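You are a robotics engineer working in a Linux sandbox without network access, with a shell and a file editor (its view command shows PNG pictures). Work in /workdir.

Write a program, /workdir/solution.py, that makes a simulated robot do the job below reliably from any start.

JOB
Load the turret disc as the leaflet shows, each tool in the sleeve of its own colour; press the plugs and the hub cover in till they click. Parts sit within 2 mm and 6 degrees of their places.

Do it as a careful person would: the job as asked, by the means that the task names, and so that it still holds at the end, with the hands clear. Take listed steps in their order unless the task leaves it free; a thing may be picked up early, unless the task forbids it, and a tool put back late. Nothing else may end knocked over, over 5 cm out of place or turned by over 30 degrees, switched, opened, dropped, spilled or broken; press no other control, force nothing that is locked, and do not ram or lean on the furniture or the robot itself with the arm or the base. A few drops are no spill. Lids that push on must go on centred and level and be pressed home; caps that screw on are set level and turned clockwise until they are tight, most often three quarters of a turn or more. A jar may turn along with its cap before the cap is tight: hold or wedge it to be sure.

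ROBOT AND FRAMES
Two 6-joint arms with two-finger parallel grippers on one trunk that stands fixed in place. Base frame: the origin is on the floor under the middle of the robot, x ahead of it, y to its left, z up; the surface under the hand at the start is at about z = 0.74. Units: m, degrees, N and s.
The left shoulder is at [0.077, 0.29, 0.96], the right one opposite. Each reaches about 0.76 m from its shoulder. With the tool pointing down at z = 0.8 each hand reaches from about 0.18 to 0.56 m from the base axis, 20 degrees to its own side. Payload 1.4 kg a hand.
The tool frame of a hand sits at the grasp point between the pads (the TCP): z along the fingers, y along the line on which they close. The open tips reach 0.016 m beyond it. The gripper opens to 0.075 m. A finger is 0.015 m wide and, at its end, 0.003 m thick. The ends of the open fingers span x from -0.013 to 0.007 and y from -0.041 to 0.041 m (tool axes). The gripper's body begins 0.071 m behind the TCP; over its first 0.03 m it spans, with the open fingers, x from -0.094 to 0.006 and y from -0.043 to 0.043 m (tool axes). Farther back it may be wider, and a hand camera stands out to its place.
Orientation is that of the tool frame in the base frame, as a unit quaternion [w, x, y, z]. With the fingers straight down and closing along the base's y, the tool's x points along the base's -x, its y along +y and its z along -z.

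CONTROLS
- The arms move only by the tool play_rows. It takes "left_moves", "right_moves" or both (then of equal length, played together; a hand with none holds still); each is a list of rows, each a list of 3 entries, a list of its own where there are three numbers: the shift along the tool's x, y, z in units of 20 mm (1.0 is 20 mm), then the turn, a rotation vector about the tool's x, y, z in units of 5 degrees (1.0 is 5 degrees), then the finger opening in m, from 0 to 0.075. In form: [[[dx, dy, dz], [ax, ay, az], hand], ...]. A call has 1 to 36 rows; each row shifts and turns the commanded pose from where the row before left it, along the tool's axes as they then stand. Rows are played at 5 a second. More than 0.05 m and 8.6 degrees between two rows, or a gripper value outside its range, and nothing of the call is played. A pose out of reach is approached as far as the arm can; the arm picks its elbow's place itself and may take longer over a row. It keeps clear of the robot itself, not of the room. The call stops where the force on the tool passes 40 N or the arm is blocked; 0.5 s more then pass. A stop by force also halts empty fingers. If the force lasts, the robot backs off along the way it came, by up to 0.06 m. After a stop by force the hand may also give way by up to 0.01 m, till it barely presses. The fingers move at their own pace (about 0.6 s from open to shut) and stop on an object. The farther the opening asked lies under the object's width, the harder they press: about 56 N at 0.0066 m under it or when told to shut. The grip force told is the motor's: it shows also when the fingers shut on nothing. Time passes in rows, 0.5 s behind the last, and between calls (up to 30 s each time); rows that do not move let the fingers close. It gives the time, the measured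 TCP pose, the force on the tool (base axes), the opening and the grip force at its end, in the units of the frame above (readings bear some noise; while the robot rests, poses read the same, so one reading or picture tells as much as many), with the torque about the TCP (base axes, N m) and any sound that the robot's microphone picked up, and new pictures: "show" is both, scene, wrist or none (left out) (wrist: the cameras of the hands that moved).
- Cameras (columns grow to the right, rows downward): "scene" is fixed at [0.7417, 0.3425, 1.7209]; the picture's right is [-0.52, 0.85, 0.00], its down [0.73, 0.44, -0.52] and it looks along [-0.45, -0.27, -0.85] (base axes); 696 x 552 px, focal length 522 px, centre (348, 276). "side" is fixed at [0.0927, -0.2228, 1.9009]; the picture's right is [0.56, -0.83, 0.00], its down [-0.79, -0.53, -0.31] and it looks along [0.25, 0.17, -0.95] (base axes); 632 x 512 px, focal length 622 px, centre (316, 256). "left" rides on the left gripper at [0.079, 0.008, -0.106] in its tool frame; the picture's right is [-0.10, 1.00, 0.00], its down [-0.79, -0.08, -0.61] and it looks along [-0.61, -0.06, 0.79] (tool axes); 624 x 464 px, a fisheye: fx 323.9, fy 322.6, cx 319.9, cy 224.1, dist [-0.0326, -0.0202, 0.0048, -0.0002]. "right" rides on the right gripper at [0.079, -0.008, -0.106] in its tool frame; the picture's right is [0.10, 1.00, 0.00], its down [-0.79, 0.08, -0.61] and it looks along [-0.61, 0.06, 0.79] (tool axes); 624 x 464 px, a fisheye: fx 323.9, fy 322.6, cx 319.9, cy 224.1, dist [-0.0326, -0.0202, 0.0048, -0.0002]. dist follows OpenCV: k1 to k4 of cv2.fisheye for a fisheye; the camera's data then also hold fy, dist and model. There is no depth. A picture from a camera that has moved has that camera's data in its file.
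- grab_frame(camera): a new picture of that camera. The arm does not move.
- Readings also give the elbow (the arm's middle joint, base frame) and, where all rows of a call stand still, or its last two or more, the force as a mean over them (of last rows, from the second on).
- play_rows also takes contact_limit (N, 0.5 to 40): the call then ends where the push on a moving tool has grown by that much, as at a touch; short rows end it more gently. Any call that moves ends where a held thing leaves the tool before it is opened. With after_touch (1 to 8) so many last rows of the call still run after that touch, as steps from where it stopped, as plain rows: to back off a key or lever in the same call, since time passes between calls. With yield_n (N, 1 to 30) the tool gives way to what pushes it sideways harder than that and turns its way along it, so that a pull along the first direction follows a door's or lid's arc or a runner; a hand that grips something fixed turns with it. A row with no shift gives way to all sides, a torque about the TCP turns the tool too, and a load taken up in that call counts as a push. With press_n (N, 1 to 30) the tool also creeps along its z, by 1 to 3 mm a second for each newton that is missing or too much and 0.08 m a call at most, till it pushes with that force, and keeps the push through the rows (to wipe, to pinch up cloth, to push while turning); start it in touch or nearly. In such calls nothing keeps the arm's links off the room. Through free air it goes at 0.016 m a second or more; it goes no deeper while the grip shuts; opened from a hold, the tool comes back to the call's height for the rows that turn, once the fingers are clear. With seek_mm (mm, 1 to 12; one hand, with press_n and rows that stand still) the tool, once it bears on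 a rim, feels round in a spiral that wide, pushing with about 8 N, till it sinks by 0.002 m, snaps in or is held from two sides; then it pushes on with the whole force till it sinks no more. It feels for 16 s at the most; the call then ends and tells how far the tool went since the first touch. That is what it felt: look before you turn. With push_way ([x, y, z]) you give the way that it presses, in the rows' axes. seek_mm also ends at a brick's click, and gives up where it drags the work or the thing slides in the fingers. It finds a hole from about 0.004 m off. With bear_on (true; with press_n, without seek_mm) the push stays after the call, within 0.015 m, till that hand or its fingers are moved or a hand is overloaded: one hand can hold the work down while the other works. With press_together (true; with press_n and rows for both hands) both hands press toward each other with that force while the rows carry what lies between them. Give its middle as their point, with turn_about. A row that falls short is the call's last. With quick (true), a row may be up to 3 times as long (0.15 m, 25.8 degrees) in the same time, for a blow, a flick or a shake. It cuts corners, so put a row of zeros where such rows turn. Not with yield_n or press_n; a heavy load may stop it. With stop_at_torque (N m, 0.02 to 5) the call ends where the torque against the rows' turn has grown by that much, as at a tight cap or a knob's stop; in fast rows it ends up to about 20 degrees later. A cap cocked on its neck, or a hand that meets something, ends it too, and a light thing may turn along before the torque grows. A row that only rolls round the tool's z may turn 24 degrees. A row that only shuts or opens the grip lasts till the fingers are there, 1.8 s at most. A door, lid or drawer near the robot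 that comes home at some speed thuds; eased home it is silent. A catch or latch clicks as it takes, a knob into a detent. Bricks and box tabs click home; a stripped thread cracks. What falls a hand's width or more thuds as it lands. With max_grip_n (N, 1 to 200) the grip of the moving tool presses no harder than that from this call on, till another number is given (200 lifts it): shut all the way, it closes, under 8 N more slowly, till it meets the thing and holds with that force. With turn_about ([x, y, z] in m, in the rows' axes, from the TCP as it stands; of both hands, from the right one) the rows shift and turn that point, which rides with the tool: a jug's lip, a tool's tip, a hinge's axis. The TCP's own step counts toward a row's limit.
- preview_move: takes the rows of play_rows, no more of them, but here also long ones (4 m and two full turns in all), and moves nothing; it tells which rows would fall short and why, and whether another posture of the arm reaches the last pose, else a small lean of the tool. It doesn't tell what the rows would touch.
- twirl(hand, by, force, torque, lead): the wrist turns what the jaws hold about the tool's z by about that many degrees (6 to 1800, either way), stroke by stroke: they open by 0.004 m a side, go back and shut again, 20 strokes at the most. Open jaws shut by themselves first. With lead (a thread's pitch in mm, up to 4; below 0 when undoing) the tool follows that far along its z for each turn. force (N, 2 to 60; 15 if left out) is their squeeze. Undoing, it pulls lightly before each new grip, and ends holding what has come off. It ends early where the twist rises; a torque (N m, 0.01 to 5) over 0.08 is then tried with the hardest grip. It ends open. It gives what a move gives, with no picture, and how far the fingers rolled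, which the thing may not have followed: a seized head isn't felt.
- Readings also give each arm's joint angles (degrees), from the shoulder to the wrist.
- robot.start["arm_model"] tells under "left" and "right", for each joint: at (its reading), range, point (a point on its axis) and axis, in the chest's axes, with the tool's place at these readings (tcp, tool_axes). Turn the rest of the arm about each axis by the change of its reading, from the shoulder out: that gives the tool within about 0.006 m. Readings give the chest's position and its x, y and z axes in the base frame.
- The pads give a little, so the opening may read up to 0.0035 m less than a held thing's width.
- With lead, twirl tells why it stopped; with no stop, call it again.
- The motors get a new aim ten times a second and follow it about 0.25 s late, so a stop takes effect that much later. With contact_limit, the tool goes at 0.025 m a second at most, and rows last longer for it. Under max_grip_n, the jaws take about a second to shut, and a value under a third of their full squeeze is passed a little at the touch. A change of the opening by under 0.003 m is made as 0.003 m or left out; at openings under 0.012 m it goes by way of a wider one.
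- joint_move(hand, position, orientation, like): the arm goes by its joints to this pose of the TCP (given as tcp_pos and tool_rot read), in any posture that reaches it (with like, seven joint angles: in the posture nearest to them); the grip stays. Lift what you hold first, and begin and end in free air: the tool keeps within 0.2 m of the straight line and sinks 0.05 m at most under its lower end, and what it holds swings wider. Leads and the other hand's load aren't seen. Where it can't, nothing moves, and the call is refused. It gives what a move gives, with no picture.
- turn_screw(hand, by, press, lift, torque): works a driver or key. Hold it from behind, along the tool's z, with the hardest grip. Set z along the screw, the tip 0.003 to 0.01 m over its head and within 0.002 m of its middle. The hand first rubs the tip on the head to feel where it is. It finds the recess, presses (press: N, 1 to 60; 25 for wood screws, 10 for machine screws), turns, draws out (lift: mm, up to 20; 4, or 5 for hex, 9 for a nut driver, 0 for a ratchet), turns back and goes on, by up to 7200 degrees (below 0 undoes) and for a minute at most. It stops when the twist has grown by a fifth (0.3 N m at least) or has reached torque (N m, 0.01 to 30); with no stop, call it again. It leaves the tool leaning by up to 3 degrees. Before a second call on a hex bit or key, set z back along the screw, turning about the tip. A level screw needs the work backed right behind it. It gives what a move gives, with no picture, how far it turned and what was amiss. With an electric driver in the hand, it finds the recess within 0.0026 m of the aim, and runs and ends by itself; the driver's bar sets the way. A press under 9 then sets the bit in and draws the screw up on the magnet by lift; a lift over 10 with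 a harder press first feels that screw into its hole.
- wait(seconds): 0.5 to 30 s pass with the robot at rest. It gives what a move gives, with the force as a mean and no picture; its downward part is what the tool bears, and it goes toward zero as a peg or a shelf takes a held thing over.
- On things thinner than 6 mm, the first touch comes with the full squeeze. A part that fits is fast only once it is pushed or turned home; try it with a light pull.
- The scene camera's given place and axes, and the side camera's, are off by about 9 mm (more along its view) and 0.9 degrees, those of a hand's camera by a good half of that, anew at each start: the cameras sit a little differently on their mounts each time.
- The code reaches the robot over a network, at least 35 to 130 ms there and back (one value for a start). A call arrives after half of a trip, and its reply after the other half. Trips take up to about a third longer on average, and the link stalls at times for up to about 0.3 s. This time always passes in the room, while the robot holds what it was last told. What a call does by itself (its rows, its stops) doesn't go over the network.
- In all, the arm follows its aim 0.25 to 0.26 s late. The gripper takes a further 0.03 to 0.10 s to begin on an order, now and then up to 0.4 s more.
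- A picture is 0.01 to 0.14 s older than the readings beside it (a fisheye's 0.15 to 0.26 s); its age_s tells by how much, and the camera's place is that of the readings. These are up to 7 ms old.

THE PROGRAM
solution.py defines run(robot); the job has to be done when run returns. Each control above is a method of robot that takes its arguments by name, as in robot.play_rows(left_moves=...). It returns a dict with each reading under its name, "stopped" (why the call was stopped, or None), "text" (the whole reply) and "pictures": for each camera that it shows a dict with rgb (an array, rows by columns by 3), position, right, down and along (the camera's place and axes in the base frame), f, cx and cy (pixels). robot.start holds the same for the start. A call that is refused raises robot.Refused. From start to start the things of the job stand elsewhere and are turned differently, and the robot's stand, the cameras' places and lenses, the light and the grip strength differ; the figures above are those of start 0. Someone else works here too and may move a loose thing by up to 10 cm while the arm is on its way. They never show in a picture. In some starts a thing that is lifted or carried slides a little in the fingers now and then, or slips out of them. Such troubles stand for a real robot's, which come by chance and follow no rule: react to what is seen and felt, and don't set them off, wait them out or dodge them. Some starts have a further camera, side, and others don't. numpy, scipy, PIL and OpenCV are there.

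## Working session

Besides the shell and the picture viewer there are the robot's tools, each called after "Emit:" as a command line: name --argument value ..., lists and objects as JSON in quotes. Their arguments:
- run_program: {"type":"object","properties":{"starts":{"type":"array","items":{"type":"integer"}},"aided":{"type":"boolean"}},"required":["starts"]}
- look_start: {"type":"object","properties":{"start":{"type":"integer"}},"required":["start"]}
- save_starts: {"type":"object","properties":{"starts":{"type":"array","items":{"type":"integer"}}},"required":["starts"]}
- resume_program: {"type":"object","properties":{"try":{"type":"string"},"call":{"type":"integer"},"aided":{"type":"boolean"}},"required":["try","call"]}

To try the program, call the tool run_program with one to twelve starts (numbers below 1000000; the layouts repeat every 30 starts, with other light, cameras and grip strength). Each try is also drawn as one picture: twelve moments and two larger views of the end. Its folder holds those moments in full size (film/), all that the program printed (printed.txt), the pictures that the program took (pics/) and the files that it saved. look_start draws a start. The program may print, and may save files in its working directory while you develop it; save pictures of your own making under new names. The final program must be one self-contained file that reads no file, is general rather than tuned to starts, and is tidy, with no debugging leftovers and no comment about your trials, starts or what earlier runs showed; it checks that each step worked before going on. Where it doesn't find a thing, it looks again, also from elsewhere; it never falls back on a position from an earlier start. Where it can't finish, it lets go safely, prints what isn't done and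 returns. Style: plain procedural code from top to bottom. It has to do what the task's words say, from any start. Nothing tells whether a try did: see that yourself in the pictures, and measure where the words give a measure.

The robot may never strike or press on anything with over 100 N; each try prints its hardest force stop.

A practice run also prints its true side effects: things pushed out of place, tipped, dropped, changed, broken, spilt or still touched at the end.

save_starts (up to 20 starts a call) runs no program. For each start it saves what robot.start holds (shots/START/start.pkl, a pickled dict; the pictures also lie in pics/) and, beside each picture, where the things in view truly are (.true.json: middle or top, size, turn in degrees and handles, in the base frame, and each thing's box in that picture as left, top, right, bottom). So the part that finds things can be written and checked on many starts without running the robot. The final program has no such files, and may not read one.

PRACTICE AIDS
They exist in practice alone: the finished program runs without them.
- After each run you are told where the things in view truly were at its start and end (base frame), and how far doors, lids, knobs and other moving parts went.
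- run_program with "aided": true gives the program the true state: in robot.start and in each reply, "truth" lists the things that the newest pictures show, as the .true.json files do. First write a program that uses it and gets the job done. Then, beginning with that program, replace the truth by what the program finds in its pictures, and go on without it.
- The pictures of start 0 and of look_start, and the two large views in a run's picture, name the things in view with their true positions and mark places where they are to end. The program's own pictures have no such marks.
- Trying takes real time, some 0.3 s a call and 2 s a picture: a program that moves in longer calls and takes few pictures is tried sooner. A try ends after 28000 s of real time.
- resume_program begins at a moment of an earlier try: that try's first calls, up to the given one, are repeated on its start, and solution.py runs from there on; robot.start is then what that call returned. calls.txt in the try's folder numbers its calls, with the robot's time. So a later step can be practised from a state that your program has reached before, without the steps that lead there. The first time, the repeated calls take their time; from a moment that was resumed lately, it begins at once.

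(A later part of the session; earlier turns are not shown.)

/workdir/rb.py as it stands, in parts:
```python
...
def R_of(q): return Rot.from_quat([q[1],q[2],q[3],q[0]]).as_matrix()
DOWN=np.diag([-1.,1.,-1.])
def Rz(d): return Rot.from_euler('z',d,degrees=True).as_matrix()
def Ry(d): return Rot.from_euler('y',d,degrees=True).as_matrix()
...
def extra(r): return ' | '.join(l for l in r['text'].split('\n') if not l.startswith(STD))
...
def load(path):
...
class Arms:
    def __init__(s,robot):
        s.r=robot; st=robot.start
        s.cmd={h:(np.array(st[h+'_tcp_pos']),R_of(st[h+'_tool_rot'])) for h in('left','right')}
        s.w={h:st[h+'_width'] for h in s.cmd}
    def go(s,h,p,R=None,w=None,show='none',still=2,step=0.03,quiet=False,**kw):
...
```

```bash
cd /workdir; cat $(ls -d runs/* | tail -1)/printed.txt | cut -c1-420
```

```text
1 left [0.3  0.35 0.98] err [ 1.3 -0.6 -0.7] [ 0.    0.   -0.23] [-2.3, -0.9, -0.8] 0.075 0.2 None 2.7 
2 right [ 0.36 -0.05  0.9 ] err [ 1.1 -0.8  1.7] [ 0.34  0.11 -0.11] [-1.1, -1.2, -0.6] 0.075 0.1 None 4.9 
3 right [ 0.36 -0.05  0.9 ] err [ 1.1 -0.8  1.7] [ 0.34  0.11 -0.11] [-2.2, -1.0, -1.0] 0.075 0.2 None 6.5 
4 right [ 0.36 -0.05  0.9 ] err [ 1.1 -0.8  1.7] [ 0.34  0.11 -0.11] [-2.0, -0.9, -0.2] 0.075 0.1 None 8.1 
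5 right [ 0.36 -0.05  0.9 ] err [ 1.2 -0.8  1.7] [ 0.34  0.11 -0.11] [-2.4, -1.2, -0.6] 0.075 0.1 None 9.7 
6 right [ 0.36 -0.05  0.9 ] err [ 1.2 -0.8  1.6] [ 0.34  0.11 -0.11] [-1.7, -0.6, 0.0] 0.075 0.0 None 10.8 
7 right [ 0.36 -0.05  0.9 ] err [ 1.2 -0.7  1.6] [ 0.34  0.11 -0.11] [-1.4, -0.8, 0.1] 0.075 0.1 None 12.1 
8 right [ 0.36 -0.05  0.9 ] err [ 1.2 -0.7  1.6] [ 0.34  0.11 -0.11] [-1.0, -1.5, 0.3] 0.075 0.2 None 13.3 
9 right [ 0.361 -0.05   0.9  ] err [ 0.2 -0.7  1.6] [ 0.34  0.11 -0.11] [-1.4, -1.0, 0.2] 0.075 0.1 None 14.1 
10 right [ 0.362 -0.05   0.9  ] err [-0.2 -0.8  1.1] [ 0.34  0.11 -0.11] [-2.2, -1.7, 1.1] 0.075 0.0 None 14.9 
11 right [ 0.363 -0.05   0.9  ] err [-0.2  0.1  0.2] [ 0.34  0.11 -0.11] [-1.9, -1.6, -0.7] 0.075 0.1 None 15.7 
12 right [ 0.364 -0.05   0.9  ] err [-0.6 -0.3  0.5] [ 0.34  0.11 -0.23] [-2.7, -2.1, -1.0] 0.075 0.1 None 16.5 
13 right [ 0.365 -0.05   0.9  ] err [-0.5  0.6  0.3] [ 0.34  0.11 -0.23] [-3.6, -2.9, -0.8] 0.075 0.0 None 17.3 
14 right [ 0.366 -0.05   0.9  ] err [-0.8  0.9  0.3] [ 0.34  0.11 -0.23] [-3.0, -1.5, -0.3] 0.075 0.1 None 18.1 
15 right [ 0.365 -0.05   0.9  ] err [0.3 0.8 0.3] [ 0.34  0.   -0.23] [-0.3, -1.2, 0.3] 0.075 0.0 None 18.9 
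16 right [ 0.364 -0.05   0.9  ] err [-0.7  0.4 -1. ] [ 0.11  0.34 -0.11] [4.5, 3.4, 1.0] 0.075 0.1 None 19.6 
17 right [ 0.363 -0.05   0.9  ] err [ 0.2  0.3 -1.2] [ 0.11  0.46 -0.11] [1.1, 0.9, 0.5] 0.075 0.1 None 20.5 
18 right [ 0.362 -0.05   0.9  ] err [-0.4  0.1 -2.1] [ 0.    0.46 -0.11] [2.3, 0.7, 0.4] 0.075 0.0 None 21.3 
19 right [ 0.361 -0.05   0.9  ] err [-0.5 -0.3 -1.7] [ 0.    0.46 -0.11] [2.6, 1.4, 1.3] 0.075 0.1 None 22.1 
20 right [ 0.36 -0.05  0.9 ] err [ 0.4 -0.3 -1.8] [ 0.    0.46 -0.11] [2.1, 1.3, -0.6] 0.075 0.0 None 22.9 
21 right [ 0.36  -0.049  0.9  ] err [ 0.  -0.4 -1.6] [ 0.    0.46 -0.11] [4.0, 2.9, 1.1] 0.075 0.0 None 23.7 
22 right [ 0.36  -0.048  0.9  ] err [-0.3 -1.2 -1.7] [ 0.    0.46 -0.11] [0.5, -0.9, -0.5] 0.075 0.1 None 24.5 
23 right [ 0.36  -0.047  0.9  ] err [ 0.8 -0.8  0.3] [ 0.23  0.23 -0.11] [3.3, 2.9, 0.2] 0.075 0.1 None 25.4 
24 right [ 0.36  -0.046  0.9  ] err [ 0.4 -0.2  0.1] [ 0.23  0.23 -0.11] [-3.3, -2.8, -0.5] 0.075 0.0 None 26.2 
25 right [ 0.36  -0.045  0.9  ] err [0.  0.  0.3] [0.34 0.11 0.  ] [-3.3, -3.2, -0.8] 0.075 0.1 None 27.0 
26 right [ 0.36  -0.044  0.9  ] err [ 0.1 -1.1  0.4] [0.34 0.11 0.  ] [-1.3, -2.1, -0.1] 0.075 0.0 None 27.8 
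27 right [ 0.36  -0.045  0.9  ] err [ 0.1 -0.1  0.4] [0.34 0.11 0.  ] [-0.8, -1.5, 0.2] 0.075 0.1 None 28.6 
28 right [ 0.36  -0.046  0.9  ] err [0.9 0.  0.5] [ 0.34  0.11 -0.23] [-5.4, -4.2, -1.0] 0.075 0.0 None 29.4 
29 right [ 0.36  -0.047  0.9  ] err [0.8 1.4 0.7] [ 0.34  0.11 -0.11] [4.4, 3.9, 1.0] 0.075 0.0 None 30.2 
30 right [ 0.36  -0.048  0.9  ] err [-0.3  1.3 -1. ] [ 0.11  0.34 -0.23] [1.5, 0.8, 1.2] 0.075 0.1 None 31.0 
31 right [ 0.36  -0.049  0.9  ] err [-0.1  1.4 -1. ] [ 0.    0.34 -0.11] [1.2, 2.3, -1.0] 0.075 0.0 None 31.8 
32 right [ 0.36 -0.05  0.9 ] err [-1.6  1.2 -1.9] [-0.11  0.57 -0.11] [-5.3, -3.2, -1.1] 0.075 0.1 None 32.6 
33 right [ 0.36  -0.05   0.901] err [-1.2  0.8 -2.7] [ 0.    0.46 -0.11] [0.4, 0.4, -0.5] 0.075 0.0 None 33.4 
34 right [ 0.36  -0.05   0.902] err [-1.1  0.7 -3.6] [-0.11  0.57 -0.11] [-0.8, 0.1, -0.6] 0.075 0.1 None 34.1 
35 right [ 0.36  -0.05   0.903] err [-1.3  0.5 -3.8] [-0.11  0.57 -0.11] [0.4, 0.3, -0.9] 0.075 0.0 None 35.0 
36 right [ 0.36  -0.05   0.904] err [-1.5  0.4 -3.6] [-0.11  0.69 -0.11] [-0.2, 0.0, -1.0] 0.075 0.1 None 35.8 
37 right [ 0.36  -0.05   0.905] err [-1.6  0.4 -4. ] [-0.11  0.69 -0.11] [0.6, 1.6, -0.9] 0.075 0.0 None 36.6 
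38 right [ 0.36  -0.05   0.906] err [-1.3 -0.3 -4.1] [-0.11  0.69 -0.23] [0.7, -0.3, 0.0] 0.075 0.2 None 37.4 
39 right [ 0.36  -0.05   0.905] err [-1.1  0.2 -3.4] [-0.11  0.57 -0.11] [1.0, 0.6, -0.7] 0.075 0.2 None 38.2 
40 right [ 0.36  -0.05   0.904] err [-0.6  0.2 -2.4] [ 0.    0.46 -0.11] [1.4, 1.0, -0.2] 0.075 0.1 None 39.0 
41 right [ 0.36  -0.05   0.903] err [-1.2  0.4 -2.6] [ 0.    0.46 -0.11] [2.4, 1.9, -0.4] 0.075 0.1 None 39.8 
42 right [ 0.36  -0.05   0.902] err [-0.6  0.5 -1.8] [ 0.    0.34 -0.11] [2.9, 3.9, -0.4] 0.075 0.1 None 40.6 
43 right [ 0.36  -0.05   0.901] err [-0.8  0.2 -2.3] [ 0.    0.46 -0.11] [1.2, 1.9, 0.3] 0.075 0.0 None 41.4 
44 right [ 0.36 -0.05  0.9 ] err [-1.1  0.5 -1.5] [ 0.    0.46 -0.11] [-3.2, -1.6, -0.4] 0.075 0.1 None 42.1 
descents
45 right [ 0.36 -0.05  0.89] err [-0.2  0.8  1.4] [ 0.34  0.11 -0.11] [1.2, 0.6, 1.0] 0.075 0.0 None 43.4 
46 right [ 0.36 -0.05  0.88] err [-0.2  1.4  2.6] [ 0.46 -0.11 -0.11] [1.3, 0.4, 1.2] 0.075 0.2 None 44.5 
47 right [ 0.36 -0.05  0.87] err [0.  1.1 3.2] [ 0.46 -0.11 -0.11] [1.8, 1.2, 0.8] 0.075 0.0 None 45.7 
48 right [ 0.36 -0.05  0.86] err [0.6 1.  3. ] [ 0.46 -0.11 -0.11] [-0.8, 0.6, 1.2] 0.075 0.1 None 46.9 
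49 right [ 0.36 -0.05  0.9 ] err [-1.3  0.1 -3. ] [ 0.    0.57 -0.11] [-1.0, -0.7, -1.7] 0.075 0.0 None 49.3 
50 right [ 0.36 -0.05  0.89] err [0.6 1.2 1.4] [ 0.34  0.   -0.11] [0.4, 0.2, 0.3] 0.075 0.0 None 50.5 
51 right [ 0.36 -0.05  0.88] err [0.8 1.3 2.6] [ 0.34  0.   -0.11] [1.0, 0.6, 1.8] 0.075 0.0 None 51.7 
52 right [ 0.36 -0.05  0.87] err [0.4 1.  2.9] [ 0.34  0.   -0.11] [-0.8, -0.2, 0.3] 0.075 0.1 None 52.9 
53 right [ 0.36 -0.05  0.86] err [0.8 0.9 2.7] [ 0.46  0.   -0.23] [-5.1, -3.3, -0.6] 0.075 0.0 None 54.1 
54 right [ 0.36 -0.05  0.9 ] err [-1.1  0.1 -4.7] [-0.11  0.57 -0.11] [0.6, 0.2, -1.8] 0.075 0.1 None 56.5 
55 right [ 0.36 -0.05  0.89] err [ 0.   0.7 -0.3] [ 0.23  0.34 -0.11] [5.7, 3.3, 0.5] 0.075 0.1 None 57.7 
56 right [ 0.36 -0.05  0.88] err [0.7 1.1 3. ] [ 0.46  0.   -0.11] [0.6, 0.2, 1.5] 0.075 0.0 None 58.9 
57 right [ 0.36 -0.05  0.87] err [0.  1.7 2.7] [ 0.46 -0.11  0.  ] [3.3, 1.7, 1.7] 0.075 0.0 None 60.1 
58 right [ 0.36 -0.05  0.86] err [0. 1. 2.] [ 0.34  0.   -0.11] [-2.7, -0.9, -0.1] 0.075 0.0 None 61.3 
59 right [ 0.36 -0.05  0.9 ] err [-0.6  0.  -4.2] [-0.11  0.46 -0.11] [-2.2, -0.8, -1.6] 0.075 0.0 None 63.7 
60 right [ 0.36 -0.05  0.9 ] err [-0.2 -0.4 -4.2] [-0.23  0.23 -0.11] [0.1, -0.1, -0.4] 0.0 42.9 None 65.5 
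61 right [ 0.46 -0.05  0.93] err [-26.6   0.3  -8.2] [ 0.23 -0.57 -0.23] [-0.3, 0.6, -0.4] 0.075 0.1 None 66.9 right hand out of reach, approached as far as the arm can: row 4 (row 4: joint 4 at its end (1 is at the shoulder); short by 0.029 m and 0.0 degrees)
right hand would fall short: row 1 (row 1: joint 4 at its end (1 is at the shoulder); short by 0.397 m and 0.0 degrees; no clear posture reaches the last pose from here) dict_keys(['stopped', 'text', 'right hand would fall short', 'pictures'])
taken dict_keys(['stopped', 'text', 'taken', 'pictures'])
```

```bash
cd /workdir; cat > kin.py <<'E'
from rb import *
J=[0,1,3,4,5,6]
def rod(a,t):
    K=np.array([[0,-a[2],a[1]],[a[2],0,-a[0]],[-a[1],a[0],0]]); return np.eye(3)+np.sin(t)*K+(1-np.cos(t))*K@K
def model(st,h):
    m=st['arm_model'][h]; c=np.array(st['chest position'])
    ax=np.array(m['axis'])[J]; ax/=np.linalg.norm(ax,axis=1)[:,None]
    U,_,V=np.linalg.svd(np.array(m['tool_axes']).T)
    return dict(q0=np.radians(m['at'])[J],pt=np.array(m['point'])[J]+c,ax=ax,p=np.array(m['tcp'])+c,R=U@V,lim=np.radians(m['range'])[J])
def fk(m,q,full=False):
    R=np.eye(3);t=np.zeros(3);P=[];A=[]
    for i in range(6):
        P.append(R@m['pt'][i]+t);A.append(R@m['ax'][i])
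        Q=rod(m['ax'][i],q[i]-m['q0'][i]); t=t+R@(m['pt'][i]-Q@m['pt'][i]); R=R@Q
    if full: return R@m['p']+t,R@m['R'],np.array(P),np.array(A)
    return R@m['p']+t,R@m['R']
def ik(m,p,R,q=None):
    q=m['q0'].copy() if q is None else q.copy()
    for it in range(60):
        pp,RR,P,A=fk(m,q,True)
        e=np.r_[p-pp,Rot.from_matrix(R@RR.T).as_rotvec()*0.3]
        if np.abs(e).max()<1e-5: return q
        Jm=np.r_[np.cross(A,pp-P).T,A.T*0.3]
        d=np.linalg.solve(Jm.T@Jm+1e-5*np.eye(6),Jm.T@e); q+=d*min(1,0.3/np.abs(d).max())
    return None
def margin(m,q): return -99 if q is None else np.degrees(np.minimum(q-m['lim'][:,0],m['lim'][:,1]-q).min())
E
cat > /tmp/a.py <<'E'
import sys; sys.path.insert(0,'/workdir')
from kin import *
L=load('runs/004_start0' if 0 else 'runs/005_start0')
st=L[0][2]
for h in ('left','right'):
    m=model(st,h)
    print(h,'at zero', [np.round(x,4) for x in fk(m,np.radians([0,0,90,90,90,0]),True)])
E=[]
for n,kw,r in L[1:]:
    if 'right_tcp_pos' in r:
        p,R=fk(m,np.radians(r['right_joint angles'])[J]); E.append(np.r_[(p-r['right_tcp_pos'])*1000,np.degrees(Rot.from_matrix(R@R_of(r['right_tool_rot']).T).as_rotvec())])
print(np.mean(E,0),np.std(E,0))
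for yaw in (0,45,90):
  for lean in (0,10,20,30,45):
    out=[]
    for z in (0.76,0.8,0.84,0.88,0.92,0.96,1.0):
        ok=[];q=None
        for r in np.arange(0.3,0.8,0.01):
            q=ik(m,np.array([0.06+r,-0.3,z]),Ry(-lean)@Rz(yaw)@DOWN,q)
            if margin(m,q)>2: ok.append(r)
            if q is None: break
        out.append(round(float(max(ok)),2) if ok else None)
    print('yaw',yaw,'lean',lean,out)
E
python3 /tmp/a.py
```

```text
left at zero [array([0.281 , 0.2998, 1.0437]), array([[-1.    ,  0.0001, -0.0002],
       [ 0.0001,  1.    , -0.0001],
       [ 0.0002, -0.0001, -1.    ]]), array([[0.06  , 0.2999, 0.9191],
       [0.0799, 0.2999, 0.96  ],
       [0.0801, 0.2999, 1.224 ],
       [0.325 , 0.2999, 1.2839],
       [0.3646, 0.2999, 1.2099],
       [0.325 , 0.2999, 1.1746]]), array([[ 0.    ,  0.    , -1.    ],
       [ 0.0001,  1.    ,  0.    ],
       [ 0.0001,  1.    ,  0.    ],
       [ 0.0001,  1.    ,  0.    ],
       [ 1.    , -0.0001, -0.0002],
       [ 0.0002,  0.0001,  1.    ]])]
right at zero [array([ 0.281 , -0.3001,  1.0437]), array([[-1.    ,  0.0001, -0.0001],
       [ 0.0001,  1.    ,  0.    ],
       [ 0.0001,  0.    , -1.    ]]), array([[ 0.06  , -0.3001,  0.9191],
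       [ 0.0799, -0.3001,  0.96  ],
       [ 0.08  , -0.3001,  1.2241],
       [ 0.325 , -0.3001,  1.284 ],
       [ 0.3645, -0.3002,  1.21  ],
       [ 0.325 , -0.3001,  1.1747]]), array([[ 0.    ,  0.    ,  1.    ],
       [ 0.    ,  1.    ,  0.    ],
       [ 0.    ,  1.    , -0.    ],
       [ 0.    ,  1.    , -0.    ],
       [-1.    ,  0.    ,  0.0001],
       [-0.0001,  0.    , -1.    ]])]
[-0.0648 -0.0977 -0.0183 -0.0086  0.0099  0.0046] [0.2416 0.2609 0.2662 0.0532 0.061  0.0437]
yaw 0 lean 0 [0.49, 0.48, 0.47, 0.46, 0.43, 0.39, 0.33]
yaw 0 lean 10 [0.53, 0.52, 0.51, 0.5, 0.49, 0.46, 0.42]
yaw 0 lean 20 [0.57, 0.57, 0.56, 0.55, 0.53, 0.51, 0.49]
yaw 0 lean 30 [0.61, 0.61, 0.6, 0.59, 0.58, 0.56, 0.54]
yaw 0 lean 45 [0.67, 0.67, 0.66, 0.66, 0.64, 0.63, 0.61]
yaw 45 lean 0 [0.5, 0.49, 0.48, 0.47, 0.44, 0.41, 0.35]
yaw 45 lean 10 [0.54, 0.53, 0.53, 0.52, 0.5, 0.47, 0.44]
yaw 45 lean 20 [0.58, 0.58, 0.57, 0.56, 0.54, 0.53, 0.5]
yaw 45 lean 30 [0.62, 0.62, 0.61, 0.6, 0.59, 0.57, 0.55]
yaw 45 lean 45 [0.68, 0.68, 0.67, 0.67, 0.66, 0.64, 0.62]
yaw 90 lean 0 [0.53, 0.52, 0.51, 0.5, 0.47, 0.44, 0.38]
yaw 90 lean 10 [0.57, 0.57, 0.56, 0.55, 0.53, 0.51, 0.47]
yaw 90 lean 20 [0.61, 0.61, 0.6, 0.59, 0.58, 0.56, 0.54]
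yaw 90 lean 30 [0.65, 0.65, 0.64, 0.63, 0.62, 0.61, 0.59]
yaw 90 lean 45 [0.7, 0.7, 0.7, 0.69, 0.68, 0.67, 0.65]
```

```bash
cd /workdir; cat > solution.py <<'E'
import sys; sys.path.insert(0,'/workdir')
from kin import *
def run(robot):
    robot=Log(robot); A=Arms(robot); go=A.go
    st=robot.start
    td=[t for t in st['truth'] if t['name']=='twist drill'][0]['centre']
    D=np.array([td[0]-0.06,td[1]+0.246,0.785])
    rng=np.random.default_rng(1)
    park={'left':[0.2,0.5,1.0],'right':[0.2,-0.5,1.0]}
    for h in park: go(h,park[h],DOWN)
    for h in ('right','left'):
        m=model(st,h); base=m['pt'][0]; sg=1 if h=='left' else -1
        n=0
        while n<45:
            p=np.array([rng.uniform(0.15,D[0]+0.08),rng.uniform(-0.12,0.3)*sg+D[1],rng.uniform(0.87,1.0)])
            az=np.degrees(np.arctan2(*(p-base)[1::-1]))
            R=Rz(az+rng.uniform(-90,90))@Ry(-rng.uniform(-10,40))@Rx(rng.normal()*4)@DOWN
            cam=p+R@[0.079,0,-0.106]
            d=R.T@(D-cam); d/=np.linalg.norm(d)
            if cam[2]<0.93 or d@[-0.42,0,0.907]<0.93 or (p+R@[-0.094,0,-0.1])[0]>D[0]+0.16 or cam[0]<0.12: continue
            p0,R0=A.cmd[h]; rv=Rot.from_matrix(R0.T@R).as_rotvec(); q=None; ok=True
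            for t in np.linspace(0,1,8):
                q=ik(m,p0+t*(p-p0),R0@Rot.from_rotvec(rv*t).as_matrix(),q)
                if margin(m,q)<3: ok=False;break
            if not ok: continue
            r=go(h,p,R,show='wrist'); n+=1
            if extra(r): A.cmd[h]=(np.array(r[h+'_tcp_pos']),R_of(r[h+'_tool_rot']))
            if n%9==0:
                for d in ([0,0.01,0],[0,0,0],[0,-0.01,0],[0,0,0],[0,0,0.01],[0,0,0]): go(h,p+d,R,show='wrist')
        go(h,[0.25,0.3*sg,0.98],DOWN); go(h,park[h],DOWN)
E
```

```text
(no output)
```

Emit:
run_program --starts '[0,1]' --aided true

```text
start 0: the program ran to its end; ended at 334 s after 156 calls; force stops 0; side effects: none; picture: runs/006_start0/film.png
truly, at the start (base frame, m): tool holder middle [0.206, 0.378, 0.775], turned 22.0 degrees; red reducing sleeve middle [0.309, -0.335, 0.758], turned 128.0 degrees; spotting drill middle [0.44, -0.458, 0.786], turned -90.0 degrees; tool holder middle [0.303, 0.087, 0.775], turned -164.0 degrees; blue reducing sleeve middle [0.501, -0.256, 0.758], turned -49.0 degrees; twist drill middle [0.44, -0.296, 0.798], turned -90.0 degrees; tool holder middle [0.222, 0.148, 0.775], turned 26.0 degrees; green reducing sleeve middle [0.443, -0.5, 0.758], turned -2.0 degrees; reamer middle [0.44, -0.404, 0.794], turned -90.0 degrees; tool holder middle [0.239, 0.28, 0.775], turned -114.0 degrees; white reducing sleeve middle [0.214, -0.251, 0.758], turned -145.0 degrees; countersink middle [0.529, -0.085, 0.782], turned -177.0 degrees; tool holder middle [0.525, 0.227, 0.775], turned 104.0 degrees; orange reducing sleeve middle [0.322, -0.452, 0.758], turned 24.0 degrees; bar stop middle [0.416, -0.183, 0.778], turned 165.0 degrees; blanking plug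 middle [0.208, -0.139, 0.753], turned 153.0 degrees
truly, at the end (base frame, m): tool holder middle [0.206, 0.378, 0.775], turned 22.0 degrees; red reducing sleeve middle [0.309, -0.335, 0.758], turned 128.0 degrees; spotting drill middle [0.44, -0.458, 0.786], turned -90.0 degrees; tool holder middle [0.303, 0.087, 0.775], turned -164.0 degrees; blue reducing sleeve middle [0.501, -0.256, 0.758], turned -49.0 degrees; twist drill middle [0.44, -0.296, 0.798], turned -90.0 degrees; tool holder middle [0.222, 0.148, 0.775], turned 26.0 degrees; green reducing sleeve middle [0.443, -0.5, 0.758], turned -2.0 degrees; reamer middle [0.44, -0.404, 0.794], turned -90.0 degrees; tool holder middle [0.239, 0.28, 0.775], turned -114.0 degrees; white reducing sleeve middle [0.214, -0.251, 0.758], turned -145.0 degrees; countersink middle [0.529, -0.085, 0.782], turned -177.0 degrees; tool holder middle [0.525, 0.227, 0.775], turned 104.0 degrees; orange reducing sleeve middle [0.322, -0.452, 0.758], turned 24.0 degrees; bar stop middle [0.416, -0.183, 0.778], turned 165.0 degrees; blanking plug middle [0.208, -0.139, 0.753], turned 153.0 degrees
75 0.1 None 289.4 
135 left [0.234  0.0213 0.8958] err [-1.4  0.8  0.1] [ 0.34  0.11 -0.11] [0.1, -0.2, 0.2] 0.075 0.3 None 290.7 
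136 left [0.234  0.0113 0.8958] err [-2.8  2.  -1.2] [ 0.39  0.2  -0.12] [-0.4, 1.4, 0.0] 0.075 0.1 None 291.9 
137 left [0.234  0.0213 0.8958] err [-2.1 -1.  -0.2] [0.26 0.03 0.  ] [-0.1, -2.3, 0.3] 0.075 0.0 None 293.1 
138 left [0.234  0.0213 0.9058] err [-2.3 -0.4 -1.9] [ 0.34  0.11 -0.11] [0.0, -1.3, -1.3] 0.075 0.1 None 294.3 
139 left [0.234  0.0213 0.8958] err [-0.8 -1.   2. ] [ 0.04 -0.14 -0.05] [-1.2, 0.2, 0.7] 0.075 0.0 None 295.6 
140 left [ 0.3653 -0.048   0.9727] err [-2.   0.6  1.1] [ 0.47 -0.01 -0.3 ] [-2.8, 1.3, -2.0] 0.075 0.0 None 297.8 
141 left [0.3788 0.1253 0.9703] err [-1.  -2.3  0.7] [0.22 0.33 0.05] [-1.2, -1.8, -1.7] 0.075 0.0 None 300.2 
142 left [0.3064 0.0201 0.9158] err [-0.9  1.3  0.8] [ 0.14  0.11 -0.13] [-1.3, 0.8, -1.2] 0.075 0.0 None 302.2 
143 left [ 0.2629 -0.0493  0.8841] err [ 0.3  0.4 -2. ] [ 0.48  0.35 -0.16] [1.2, -1.0, 0.2] 0.075 0.0 None 306.4 
144 left [0.2866 0.0294 0.8979] err [-1.1 -1.6 -1.2] [ 0.38 -0.13 -0.14] [1.2, -1.2, -0.1] 0.075 0.0 None 310.5 
145 left [0.3205 0.0121 0.873 ] err [-2.1 -0.7  2.8] [-0.09 -0.01 -0.14] [-2.5, 2.2, 0.0] 0.075 0.0 None 311.9 
146 left [0.3657 0.0034 0.8713] err [-1.4 -0.7 -1.9] [ 0.56  0.3  -0.37] [1.3, -1.7, -0.1] 0.075 0.1 None 314.7 
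147 left [0.387  0.0746 0.9223] err [-1.2 -1.5  1. ] [-0.02 -0.02 -0.21] [-0.6, -0.3, -0.2] 0.075 0.1 None 318.0 
148 left [ 0.3272 -0.0204  0.889 ] err [-0.8 -0.1  1.4] [-0.06 -0.14 -0.37] [-0.3, 0.5, -0.9] 0.075 0.0 None 320.8 
149 left [ 0.3272 -0.0104  0.889 ] err [-2.1 -0.4 -2.3] [ 0.4   0.3  -0.43] [0.7, -1.6, 0.1] 0.075 0.1 None 322.0 
150 left [ 0.3272 -0.0204  0.889 ] err [-0.1  0.6  0.5] [-0.16 -0.1  -0.4 ] [0.3, -0.8, 0.2] 0.075 0.1 None 323.2 
151 left [ 0.3272 -0.0304  0.889 ] err [-0.9  0.1 -0.1] [-0.1  -0.   -0.51] [-1.3, 2.0, -0.8] 0.075 0.0 None 324.4 
152 left [ 0.3272 -0.0204  0.889 ] err [-2.1 -1.8 -2.3] [ 0.37  0.31 -0.33] [0.4, -1.8, -0.7] 0.075 0.0 None 325.6 
153 left [ 0.3272 -0.0204  0.899 ] err [-2.3 -0.5 -3.7] [ 0.33  0.21 -0.32] [-0.4, 0.6, -0.9] 0.075 0.1 None 326.9 
154 left [ 0.3272 -0.0204  0.889 ] err [-2.1 -0.9  1.4] [ 0.02 -0.17 -0.25] [-0.1, 0.0, 1.5] 0.075 0.1 None 328.1 
155 left [0.25 0.3  0.98] err [-0.1 -2.8  1.4] [0.11 0.23 0.  ] [-0.1, -0.7, 0.5] 0.075 0.0 None 331.5 
156 left [0.2 0.5 1. ] err [-0.5 -0.1  0.9] [0.57 0.34 0.  ] [-0.8, -0.5, -1.3] 0.075 0.0 None 333.9

start 1: the program crashed; ended at 0 s after 1 calls; force stops 0; side effects: none; picture: runs/006_start1/film.png
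truly, at the start (base frame, m): tool holder middle [0.261, 0.221, 0.775], turned 17.0 degrees; red reducing sleeve middle [0.359, -0.254, 0.758], turned 81.0 degrees; spotting drill middle [0.49, -0.358, 0.786], turned -90.0 degrees; tool holder middle [0.248, 0.14, 0.775], turned 77.0 degrees; blue reducing sleeve middle [0.559, -0.352, 0.758], turned 109.0 degrees; twist drill middle [0.49, -0.196, 0.798], turned -90.0 degrees; tool holder middle [0.431, 0.51, 0.775], turned -86.0 degrees; green reducing sleeve middle [0.325, 0.165, 0.758], turned -165.0 degrees; reamer middle [0.49, -0.304, 0.794], turned -90.0 degrees; tool holder middle [0.66, 0.362, 0.775], turned -8.0 degrees; white reducing sleeve middle [0.585, 0.002, 0.758], turned 133.0 degrees; countersink middle [0.521, 0.153, 0.782], turned 103.0 degrees; tool holder middle [0.576, 0.242, 0.775], turned 24.0 degrees; orange reducing sleeve middle [0.381, -0.314, 0.758], turned 94.0 degrees; bar stop middle [0.385, -0.483, 0.778], turned 77.0 degrees; blanking plug middle [0.345, 0.466, 0.753], turned -125.0 degrees
truly, at the end (base frame, m): tool holder middle [0.261, 0.221, 0.775], turned 17.0 degrees; red reducing sleeve middle [0.359, -0.254, 0.758], turned 81.0 degrees; spotting drill middle [0.49, -0.358, 0.786], turned -90.0 degrees; tool holder middle [0.248, 0.14, 0.775], turned 77.0 degrees; blue reducing sleeve middle [0.559, -0.352, 0.758], turned 109.0 degrees; twist drill middle [0.49, -0.196, 0.798], turned -90.0 degrees; tool holder middle [0.431, 0.51, 0.775], turned -86.0 degrees; green reducing sleeve middle [0.325, 0.165, 0.758], turned -165.0 degrees; reamer middle [0.49, -0.304, 0.794], turned -90.0 degrees; tool holder middle [0.66, 0.362, 0.775], turned -8.0 degrees; white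 reducing sleeve middle [0.585, 0.002, 0.758], turned 133.0 degrees; countersink middle [0.521, 0.153, 0.782], turned 103.0 degrees; tool holder middle [0.576, 0.242, 0.775], turned 24.0 degrees; orange reducing sleeve middle [0.381, -0.314, 0.758], turned 94.0 degrees; bar stop middle [0.385, -0.483, 0.778], turned 77.0 degrees; blanking plug middle [0.345, 0.466, 0.753], turned -125.0 degrees
Traceback (most recent call last):
  File "solution.py", line 10, in run
    for h in park: go(h,park[h],DOWN)
                   ~~^^^^^^^^^^^^^^^^
  File "/workdir/rb.py", line 47, in go
    r=s.r.play_rows(**{h+'_moves':rows+[[[0,0,0],[0,0,0],w]]*still},show=show,**kw)
  File "/workdir/rb.py", line 27, in f
    r=getattr(s.r,name)(**kw); s.n+=1; s.dump(name,kw,r); return r
Refused: 0.0752 is not a number from 0 to 0.075
```

```bash
cd /workdir; sed -i "s/s.w={h:st\[h+'_width'\] for h in s.cmd}/s.w={h:min(0.075,st[h+'_width']) for h in s.cmd}/" rb.py
cat > vis.py <<'E'
from kin import *
import cv2
def proj(c,X):
    """camera-frame points -> pixels"""
    X=np.asarray(X,float)
    if 'dist' not in c: return np.stack([c['f']*X[...,0]/X[...,2]+c['cx'],c['f']*X[...,1]/X[...,2]+c['cy']],-1)
    r=np.hypot(X[...,0],X[...,1])+1e-12; t=np.arctan2(r,X[...,2]); k=c['dist']; t2=t*t
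    s=t*(1+t2*(k[0]+t2*(k[1]+t2*(k[2]+t2*k[3]))))/r
    return np.stack([c['f']*s*X[...,0]+c['cx'],c['fy']*s*X[...,1]+c['cy']],-1)
def rays(c,uv):
    uv=np.asarray(uv,float); x=(uv[...,0]-c['cx'])/c['f']; y=(uv[...,1]-c['cy'])/c.get('fy',c['f'])
    if 'dist' not in c:
        d=np.stack([x,y,np.ones_like(x)],-1); return d/np.linalg.norm(d,axis=-1,keepdims=True)
    rd=np.hypot(x,y)+1e-12; t=rd.copy(); k=c['dist']
    for _ in range(12):
        t2=t*t; t=rd/(1+t2*(k[0]+t2*(k[1]+t2*(k[2]+t2*k[3]))))
    s=np.sin(t)/rd
    return np.stack([s*x,s*y,np.cos(t)],-1)
def T_(R,p):
    T=np.eye(4);T[:3,:3]=R;T[:3,3]=p;return T
def inv(T): return T_(T[:3,:3].T,-T[:3,:3].T@T[:3,3])
def app(T,X): return np.asarray(X)@T[:3,:3].T+T[:3,3]
def camT(c):
    U,_,V=np.linalg.svd(np.stack([c['right'],c['down'],c['along']],1)); return T_(U@V,c['position'])
def ex(v): return T_(Rot.from_rotvec(v[3:6]).as_matrix(),v[:3])
def lg(T): return np.r_[T[:3,3],Rot.from_matrix(T[:3,:3]).as_rotvec()]
def rectify(c,Tco,x0,x1,y0,y1,z,res):
    xs=np.arange(x0,x1,res);ys=np.arange(y0,y1,res)
    G=np.stack(list(np.meshgrid(xs,ys))+[np.full((len(ys),len(xs)),z)],-1)
    uv=proj(c,app(Tco,G)).astype(np.float32)
    return cv2.remap(c['rgb'],uv[...,0],uv[...,1],cv2.INTER_CUBIC)
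def save(n,im): cv2.imwrite(n,im[...,::-1])
def pic(path):
    import json
    c=json.load(open(path+'.json')); c={k:np.array(v) if isinstance(v,list) else v for k,v in c.items()}
    c['rgb']=cv2.imread(path+'.png')[...,::-1].copy(); return c
E
cat > /tmp/a.py <<'E'
import sys; sys.path.insert(0,'/workdir')
from vis import *
from scipy.optimize import least_squares
c=pic('runs/004_start0/pics/003_right')
holes=np.array([[502,56],[319,111],[265,251],[np.nan,np.nan],[449,413],[577,393],[667,299],[656,156]])/1.5
labs=np.array([[487,161],[389,186],[351,261],[384,329],[457,361],[536,347],[586,288],[572,209]])/1.5
a=np.radians(180+45*np.arange(8)); U=np.stack([np.cos(a),np.sin(a),0*a],1)
T0=inv(camT(c))@T_(np.eye(3),[0.385,-0.05,0.785])
def f(v):
    T=T0@ex(v)
    return np.nan_to_num(np.r_[proj(c,app(T,U*0.085))-holes,proj(c,app(T,U*v[6]))-labs]).ravel()
s=least_squares(f,np.r_[np.zeros(6),0.04]); print(s.x,np.abs(s.fun).max(),lg(camT(c)@T0@ex(s.x)))
T=T0@ex(s.x)
im=rectify(c,T,-0.125,0.125,-0.125,0.125,0,0.0002)
for k in range(0,1250,50):
    im[k,::4]=(255,0,255);im[::4,k]=(255,0,255)
save('v/m.png',im)
E
python3 /tmp/a.py
```

```text
[-0.0073 -0.0006  0.0183  0.0154  0.027  -0.0383  0.0473] 1.1930284739522108 [ 0.3777 -0.0506  0.8033  0.0154  0.027  -0.0383]
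```

View /workdir/v/m.png

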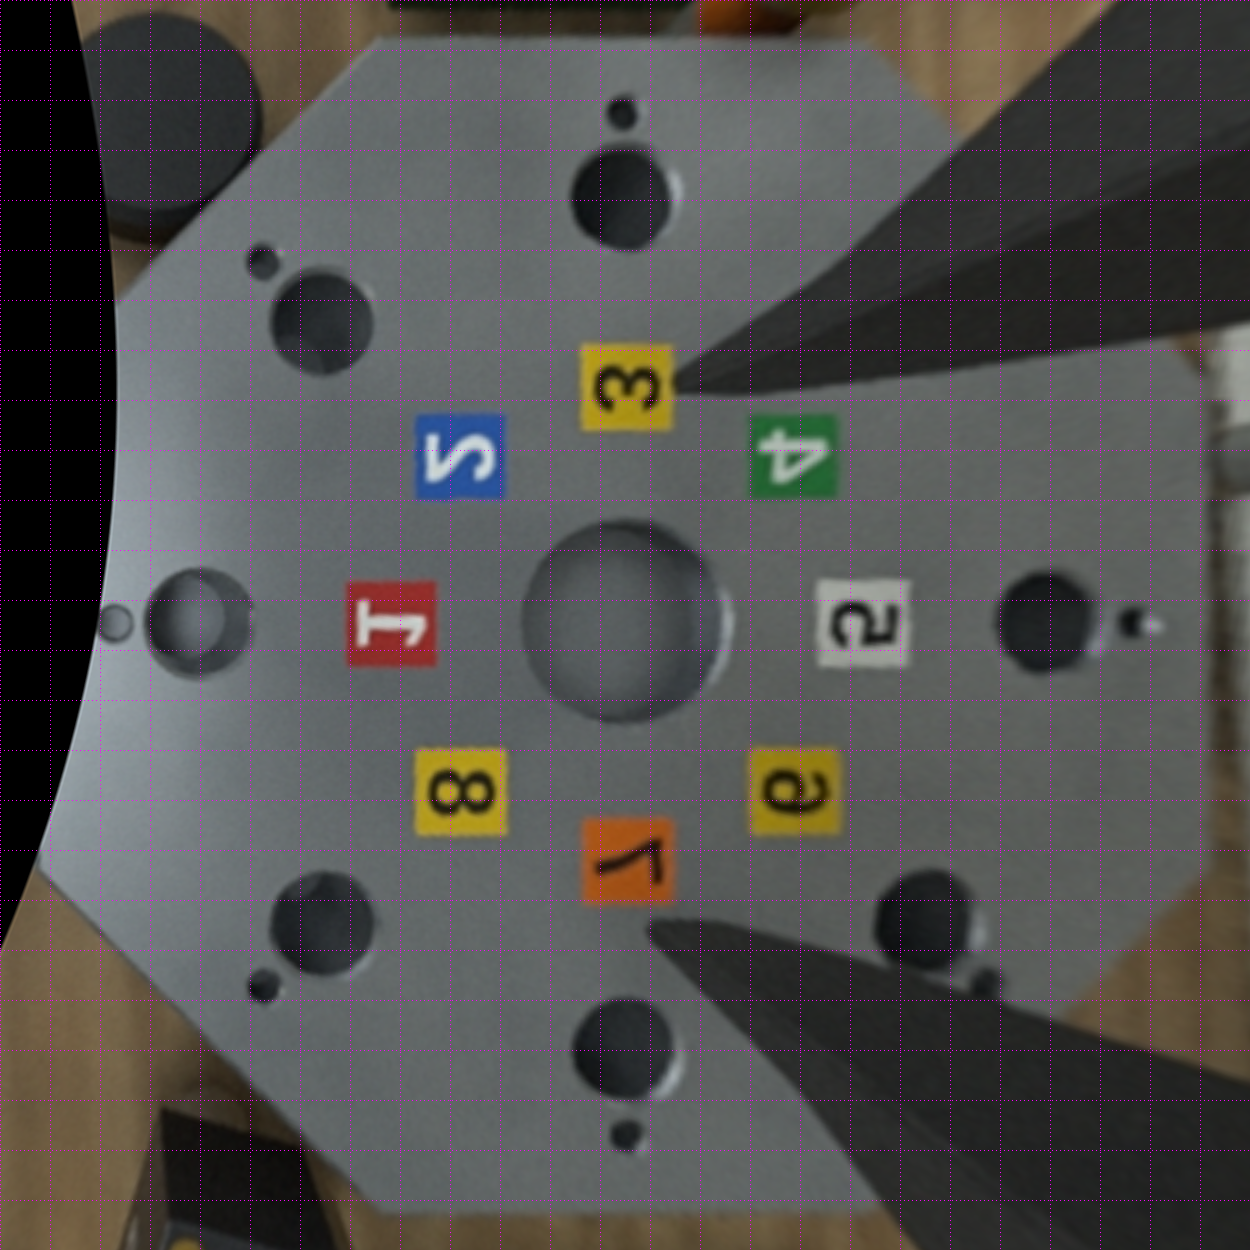

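Emit:
run_program --starts '[1,3]' --aided true

```text
start 1: the program ran to its end; ended at 334 s after 156 calls; force stops 0; side effects: none; picture: runs/007_start1/film.png
truly, at the start (base frame, m): tool holder middle [0.261, 0.221, 0.775], turned 17.0 degrees; red reducing sleeve middle [0.359, -0.254, 0.758], turned 81.0 degrees; spotting drill middle [0.49, -0.358, 0.786], turned -90.0 degrees; tool holder middle [0.248, 0.14, 0.775], turned 77.0 degrees; blue reducing sleeve middle [0.559, -0.352, 0.758], turned 109.0 degrees; twist drill middle [0.49, -0.196, 0.798], turned -90.0 degrees; tool holder middle [0.431, 0.51, 0.775], turned -86.0 degrees; green reducing sleeve middle [0.325, 0.165, 0.758], turned -165.0 degrees; reamer middle [0.49, -0.304, 0.794], turned -90.0 degrees; tool holder middle [0.66, 0.362, 0.775], turned -8.0 degrees; white reducing sleeve middle [0.585, 0.002, 0.758], turned 133.0 degrees; countersink middle [0.521, 0.153, 0.782], turned 103.0 degrees; tool holder middle [0.576, 0.242, 0.775], turned 24.0 degrees; orange reducing sleeve middle [0.381, -0.314, 0.758], turned 94.0 degrees; bar stop middle [0.385, -0.483, 0.778], turned 77.0 degrees; blanking plug middle [0.345, 0.466, 0.753], turned -125.0 degrees
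truly, at the end (base frame, m): tool holder middle [0.261, 0.221, 0.775], turned 17.0 degrees; red reducing sleeve middle [0.359, -0.254, 0.758], turned 81.0 degrees; spotting drill middle [0.49, -0.358, 0.786], turned -90.0 degrees; tool holder middle [0.248, 0.14, 0.775], turned 77.0 degrees; blue reducing sleeve middle [0.559, -0.352, 0.758], turned 109.0 degrees; twist drill middle [0.49, -0.196, 0.798], turned -90.0 degrees; tool holder middle [0.431, 0.51, 0.775], turned -86.0 degrees; green reducing sleeve middle [0.325, 0.165, 0.758], turned -165.0 degrees; reamer middle [0.49, -0.304, 0.794], turned -90.0 degrees; tool holder middle [0.66, 0.362, 0.775], turned -8.0 degrees; white reducing sleeve middle [0.585, 0.002, 0.758], turned 133.0 degrees; countersink middle [0.521, 0.153, 0.782], turned 103.0 degrees; tool holder middle [0.576, 0.242, 0.775], turned 24.0 degrees; orange reducing sleeve middle [0.381, -0.314, 0.758], turned 94.0 degrees; bar stop middle [0.385, -0.483, 0.778], turned 77.0 degrees; blanking plug middle [0.345, 0.466, 0.753], turned -125.0 degrees
ne 293.3 
136 left [0.3301 0.1844 0.9842] err [-2.2 -0.2  0.9] [-0.17 -0.09  0.46] [0.2, 0.1, 0.1] 0.0752 0.0 None 294.5 
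137 left [0.3301 0.1944 0.9842] err [-1.7 -1.   0.2] [ 0.14 -0.23  0.52] [0.6, -0.6, 0.0] 0.0752 0.1 None 295.8 
138 left [0.3301 0.1944 0.9942] err [-2.1 -0.3 -0.9] [ 0.08 -0.13  0.57] [-0.1, -0.1, -1.6] 0.0752 0.0 None 297.0 
139 left [0.3301 0.1944 0.9842] err [-1.5 -0.2  0.7] [ 0.14 -0.23  0.52] [0.9, -1.5, -0.1] 0.0752 0.0 None 298.2 
140 left [0.2941 0.2809 0.973 ] err [-1.5 -0.7  0.5] [ 0.14 -0.11  0.19] [1.9, -0.7, 1.4] 0.0752 0.0 None 300.9 
141 left [0.2513 0.2294 0.9197] err [3.6 4.9 7.2] [-0.81 -0.62 -0.45] [3.6, -0.1, 2.2] 0.0752 0.0 None 302.2 left hand out of reach, approached as far as the arm can: row 3 (row 3: the arm would meet the robot's body; short by 0.01 m and 1.0 degrees)
142 left [0.4263 0.1405 0.8978] err [0.4 2.1 0.9] [ 0.   -0.31  0.61] [-2.6, 1.6, 0.4] 0.0752 0.0 None 305.2 
143 left [0.4084 0.2273 0.971 ] err [ 0.5  0.5 -2.5] [-0.04  0.08  0.2 ] [2.9, 0.1, 0.5] 0.0752 0.0 None 307.1 
144 left [0.3514 0.1045 0.8871] err [0.6 1.2 0.7] [-0.   -0.47 -0.03] [-2.0, 2.1, -1.3] 0.0752 0.1 None 310.3 
145 left [ 0.3014 -0.0198  0.9439] err [-0.   1.  -3.4] [0.45 0.23 0.06] [0.4, -1.1, -0.9] 0.0752 0.1 None 312.3 
146 left [ 0.2551 -0.0217  0.9939] err [ 1.7  0.6 -3.9] [ 0.25  0.19 -0.06] [-0.1, 0.6, -0.7] 0.0752 0.1 None 314.0 
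147 left [0.3678 0.0491 0.8893] err [-0.8 -0.5  1.1] [-0.35 -0.39 -0.08] [0.7, 0.0, 0.6] 0.0752 0.1 None 318.2 
148 left [0.4395 0.0834 0.9165] err [ 0.4  0.6 -1.8] [ 0.15 -0.16 -0.04] [2.9, -1.6, 1.0] 0.0752 0.0 None 320.7 
149 left [0.4395 0.0934 0.9165] err [-0.6  0.2 -2.5] [ 0.13 -0.09  0.2 ] [1.8, -0.6, 0.3] 0.0752 0.0 None 321.9 
150 left [0.4395 0.0834 0.9165] err [-1.2  1.7 -0.2] [-0.21 -0.19 -0.02] [-0.6, 0.4, 0.1] 0.0752 0.1 None 323.1 
151 left [0.4395 0.0734 0.9165] err [-0.5  1.3  1. ] [-0.27 -0.28  0.01] [-2.3, 1.0, -0.6] 0.0752 0.0 None 324.3 
152 left [0.4395 0.0834 0.9165] err [ 1.1 -0.4 -1.1] [-0.1  -0.24  0.07] [0.8, -0.3, 0.7] 0.0752 0.1 None 325.6 
153 left [0.4395 0.0834 0.9265] err [-1.7  0.9 -4.2] [0.09 0.22 0.1 ] [0.6, -0.6, -0.7] 0.0752 0.2 None 326.8 
154 left [0.4395 0.0834 0.9165] err [0.8 0.2 2. ] [-0.17 -0.5   0.08] [0.8, -0.6, 1.0] 0.0752 0.1 None 328.1 
155 left [0.25 0.3  0.98] err [ 0.8 -0.6 -0.8] [-0.23 -0.34 -0.11] [1.8, 0.5, 1.3] 0.0752 0.1 None 331.7 
156 left [0.2 0.5 1. ] err [-1.   0.3 -1. ] [0.23 0.   0.23] [-2.1, -1.1, -1.4] 0.0752 0.0 None 334.1

start 3: the program ran to its end; ended at 329 s after 156 calls; force stops 0; side effects: none; picture: runs/007_start3/film.png
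truly, at the start (base frame, m): tool holder middle [0.55, 0.428, 0.775], turned -134.0 degrees; red reducing sleeve middle [0.48, -0.404, 0.77], turned 168.0 degrees; spotting drill middle [0.54, -0.458, 0.786], turned -90.0 degrees; tool holder middle [0.394, 0.135, 0.775], turned -57.0 degrees; blue reducing sleeve middle [0.318, -0.178, 0.758], turned 26.0 degrees; twist drill middle [0.54, -0.296, 0.798], turned -90.0 degrees; tool holder middle [0.684, 0.208, 0.775], turned -60.0 degrees; green reducing sleeve middle [0.601, -0.298, 0.758], turned -32.0 degrees; reamer middle [0.54, -0.404, 0.794], turned -90.0 degrees; tool holder middle [0.461, 0.408, 0.775], turned 51.0 degrees; white reducing sleeve middle [0.301, -0.337, 0.758], turned -165.0 degrees; countersink middle [0.645, -0.015, 0.782], turned 66.0 degrees; tool holder middle [0.385, 0.394, 0.775], turned 110.0 degrees; orange reducing sleeve middle [0.607, -0.138, 0.758], turned 49.0 degrees; bar stop middle [0.379, -0.373, 0.778], turned 11.0 degrees; blanking plug middle [0.313, 0.332, 0.753], turned 9.0 degrees
truly, at the end (base frame, m): tool holder middle [0.55, 0.428, 0.775], turned -134.0 degrees; red reducing sleeve middle [0.48, -0.404, 0.77], turned 168.0 degrees; spotting drill middle [0.54, -0.458, 0.786], turned -90.0 degrees; tool holder middle [0.394, 0.135, 0.775], turned -57.0 degrees; blue reducing sleeve middle [0.318, -0.178, 0.758], turned 26.0 degrees; twist drill middle [0.54, -0.296, 0.798], turned -90.0 degrees; tool holder middle [0.684, 0.208, 0.775], turned -60.0 degrees; green reducing sleeve middle [0.601, -0.298, 0.758], turned -32.0 degrees; reamer middle [0.54, -0.404, 0.794], turned -90.0 degrees; tool holder middle [0.461, 0.408, 0.775], turned 51.0 degrees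; white reducing sleeve middle [0.301, -0.337, 0.758], turned -165.0 degrees; countersink middle [0.645, -0.015, 0.782], turned 66.0 degrees; tool holder middle [0.385, 0.394, 0.775], turned 110.0 degrees; orange reducing sleeve middle [0.607, -0.138, 0.758], turned 49.0 degrees; bar stop middle [0.379, -0.373, 0.778], turned 11.0 degrees; blanking plug middle [0.313, 0.332, 0.753], turned 9.0 degrees
e 287.7 
135 left [ 0.3424 -0.0139  0.9026] err [0.6 0.5 0.9] [-0.17 -0.12 -0.18] [-0.6, 0.1, 0.4] 0.0751 0.1 None 288.9 
136 left [ 0.3424 -0.0239  0.9026] err [0.2 1.9 0.2] [ 0.09  0.08 -0.19] [-2.7, 3.9, -0.3] 0.0751 0.1 None 290.1 
137 left [ 0.3424 -0.0139  0.9026] err [-2.4  1.1 -4.2] [ 0.76  0.81 -0.09] [1.8, -3.5, -0.4] 0.0751 0.1 None 291.4 
138 left [ 0.3424 -0.0139  0.9126] err [ 0.1 -0.4 -1.4] [ 0.09  0.08 -0.07] [-1.5, 2.1, 0.3] 0.0751 0.0 None 292.6 
139 left [ 0.3424 -0.0139  0.9026] err [ 0.9 -0.3  0. ] [ 0.23  0.29 -0.08] [1.1, -1.3, 1.3] 0.0751 0.0 None 293.8 
140 left [0.2652 0.0725 0.9898] err [ 0.2 -1.1  1.1] [0.4  0.71 0.21] [0.5, -0.2, 1.4] 0.0751 0.1 None 296.0 
141 left [ 0.3058 -0.1014  0.9435] err [2.  1.1 1.5] [-0.25 -0.12 -0.33] [-0.9, 2.9, -1.1] 0.0751 0.1 None 298.4 
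142 left [0.2834 0.0331 0.9736] err [-0.9 -0.5 -1.4] [ 0.37 -0.02 -0.16] [0.1, -1.5, 0.6] 0.0751 0.1 None 300.5 
143 left [0.2848 0.0789 0.9332] err [0.1 0.7 0.7] [ 0.03 -0.03 -0.05] [0.3, -1.0, 0.9] 0.0751 0.1 None 303.1 
144 left [ 0.3091 -0.0896  0.965 ] err [-0.2  0.2  0.8] [-0.    0.25 -0.36] [-1.2, 3.4, -0.4] 0.0751 0.1 None 306.1 
145 left [ 0.3605 -0.0193  0.9223] err [-0.4 -0.  -0.6] [ 0.65  0.25 -0.35] [1.4, -1.6, 1.3] 0.0751 0.0 None 308.0 
146 left [0.4777 0.0413 0.9728] err [ 0.4 -0.2  1.3] [-0.16 -0.41  0.13] [-2.0, 1.0, -1.1] 0.0751 0.1 None 311.0 
147 left [ 0.2489 -0.0129  0.9193] err [-0.7  1.2 -1.3] [ 0.32  0.38 -0.3 ] [0.6, -2.1, 0.2] 0.0751 0.1 None 313.8 
148 left [0.2645 0.2484 0.9405] err [ 2.   0.5 -0.3] [ 0.12 -0.06 -0.22] [-0.1, 0.4, -0.4] 0.0751 0.1 None 316.6 
149 left [0.2645 0.2584 0.9405] err [ 1.9  0.6 -1.3] [ 0.13  0.09 -0.09] [-0.2, 0.5, -0.4] 0.0751 0.1 None 317.8 
150 left [0.2645 0.2484 0.9405] err [ 1.2  0.6 -0.5] [-0.11  0.17 -0.06] [0.2, 0.4, -1.0] 0.0751 0.0 None 319.0 
151 left [0.2645 0.2384 0.9405] err [ 0.   2.2 -0.3] [ 0.06  0.34 -0.05] [0.6, 0.6, -0.6] 0.0751 0.1 None 320.2 
152 left [0.2645 0.2484 0.9405] err [ 0.9  1.1 -0.6] [ 0.13  0.2  -0.  ] [-0.2, -0.7, -0.7] 0.0751 0.0 None 321.5 
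153 left [0.2645 0.2484 0.9505] err [ 1.6  0.9 -0.8] [ 0.03  0.12 -0.13] [1.0, -0.4, -1.1] 0.0751 0.1 None 322.7 
154 left [0.2645 0.2484 0.9405] err [0.5 1.3 0.9] [ 0.13  0.2  -0.  ] [0.5, -0.7, 1.0] 0.0751 0.1 None 324.0 
155 left [0.25 0.3  0.98] err [ 1.6  1.  -0.3] [ 0.    0.   -0.46] [-0.4, -0.7, -0.4] 0.0751 0.1 None 326.6 
156 left [0.2 0.5 1. ] err [2.2 2.2 2.4] [ 0.34 -0.11  0.  ] [-0.8, -1.8, -0.7] 0.0751 0.1 None 329.0
```

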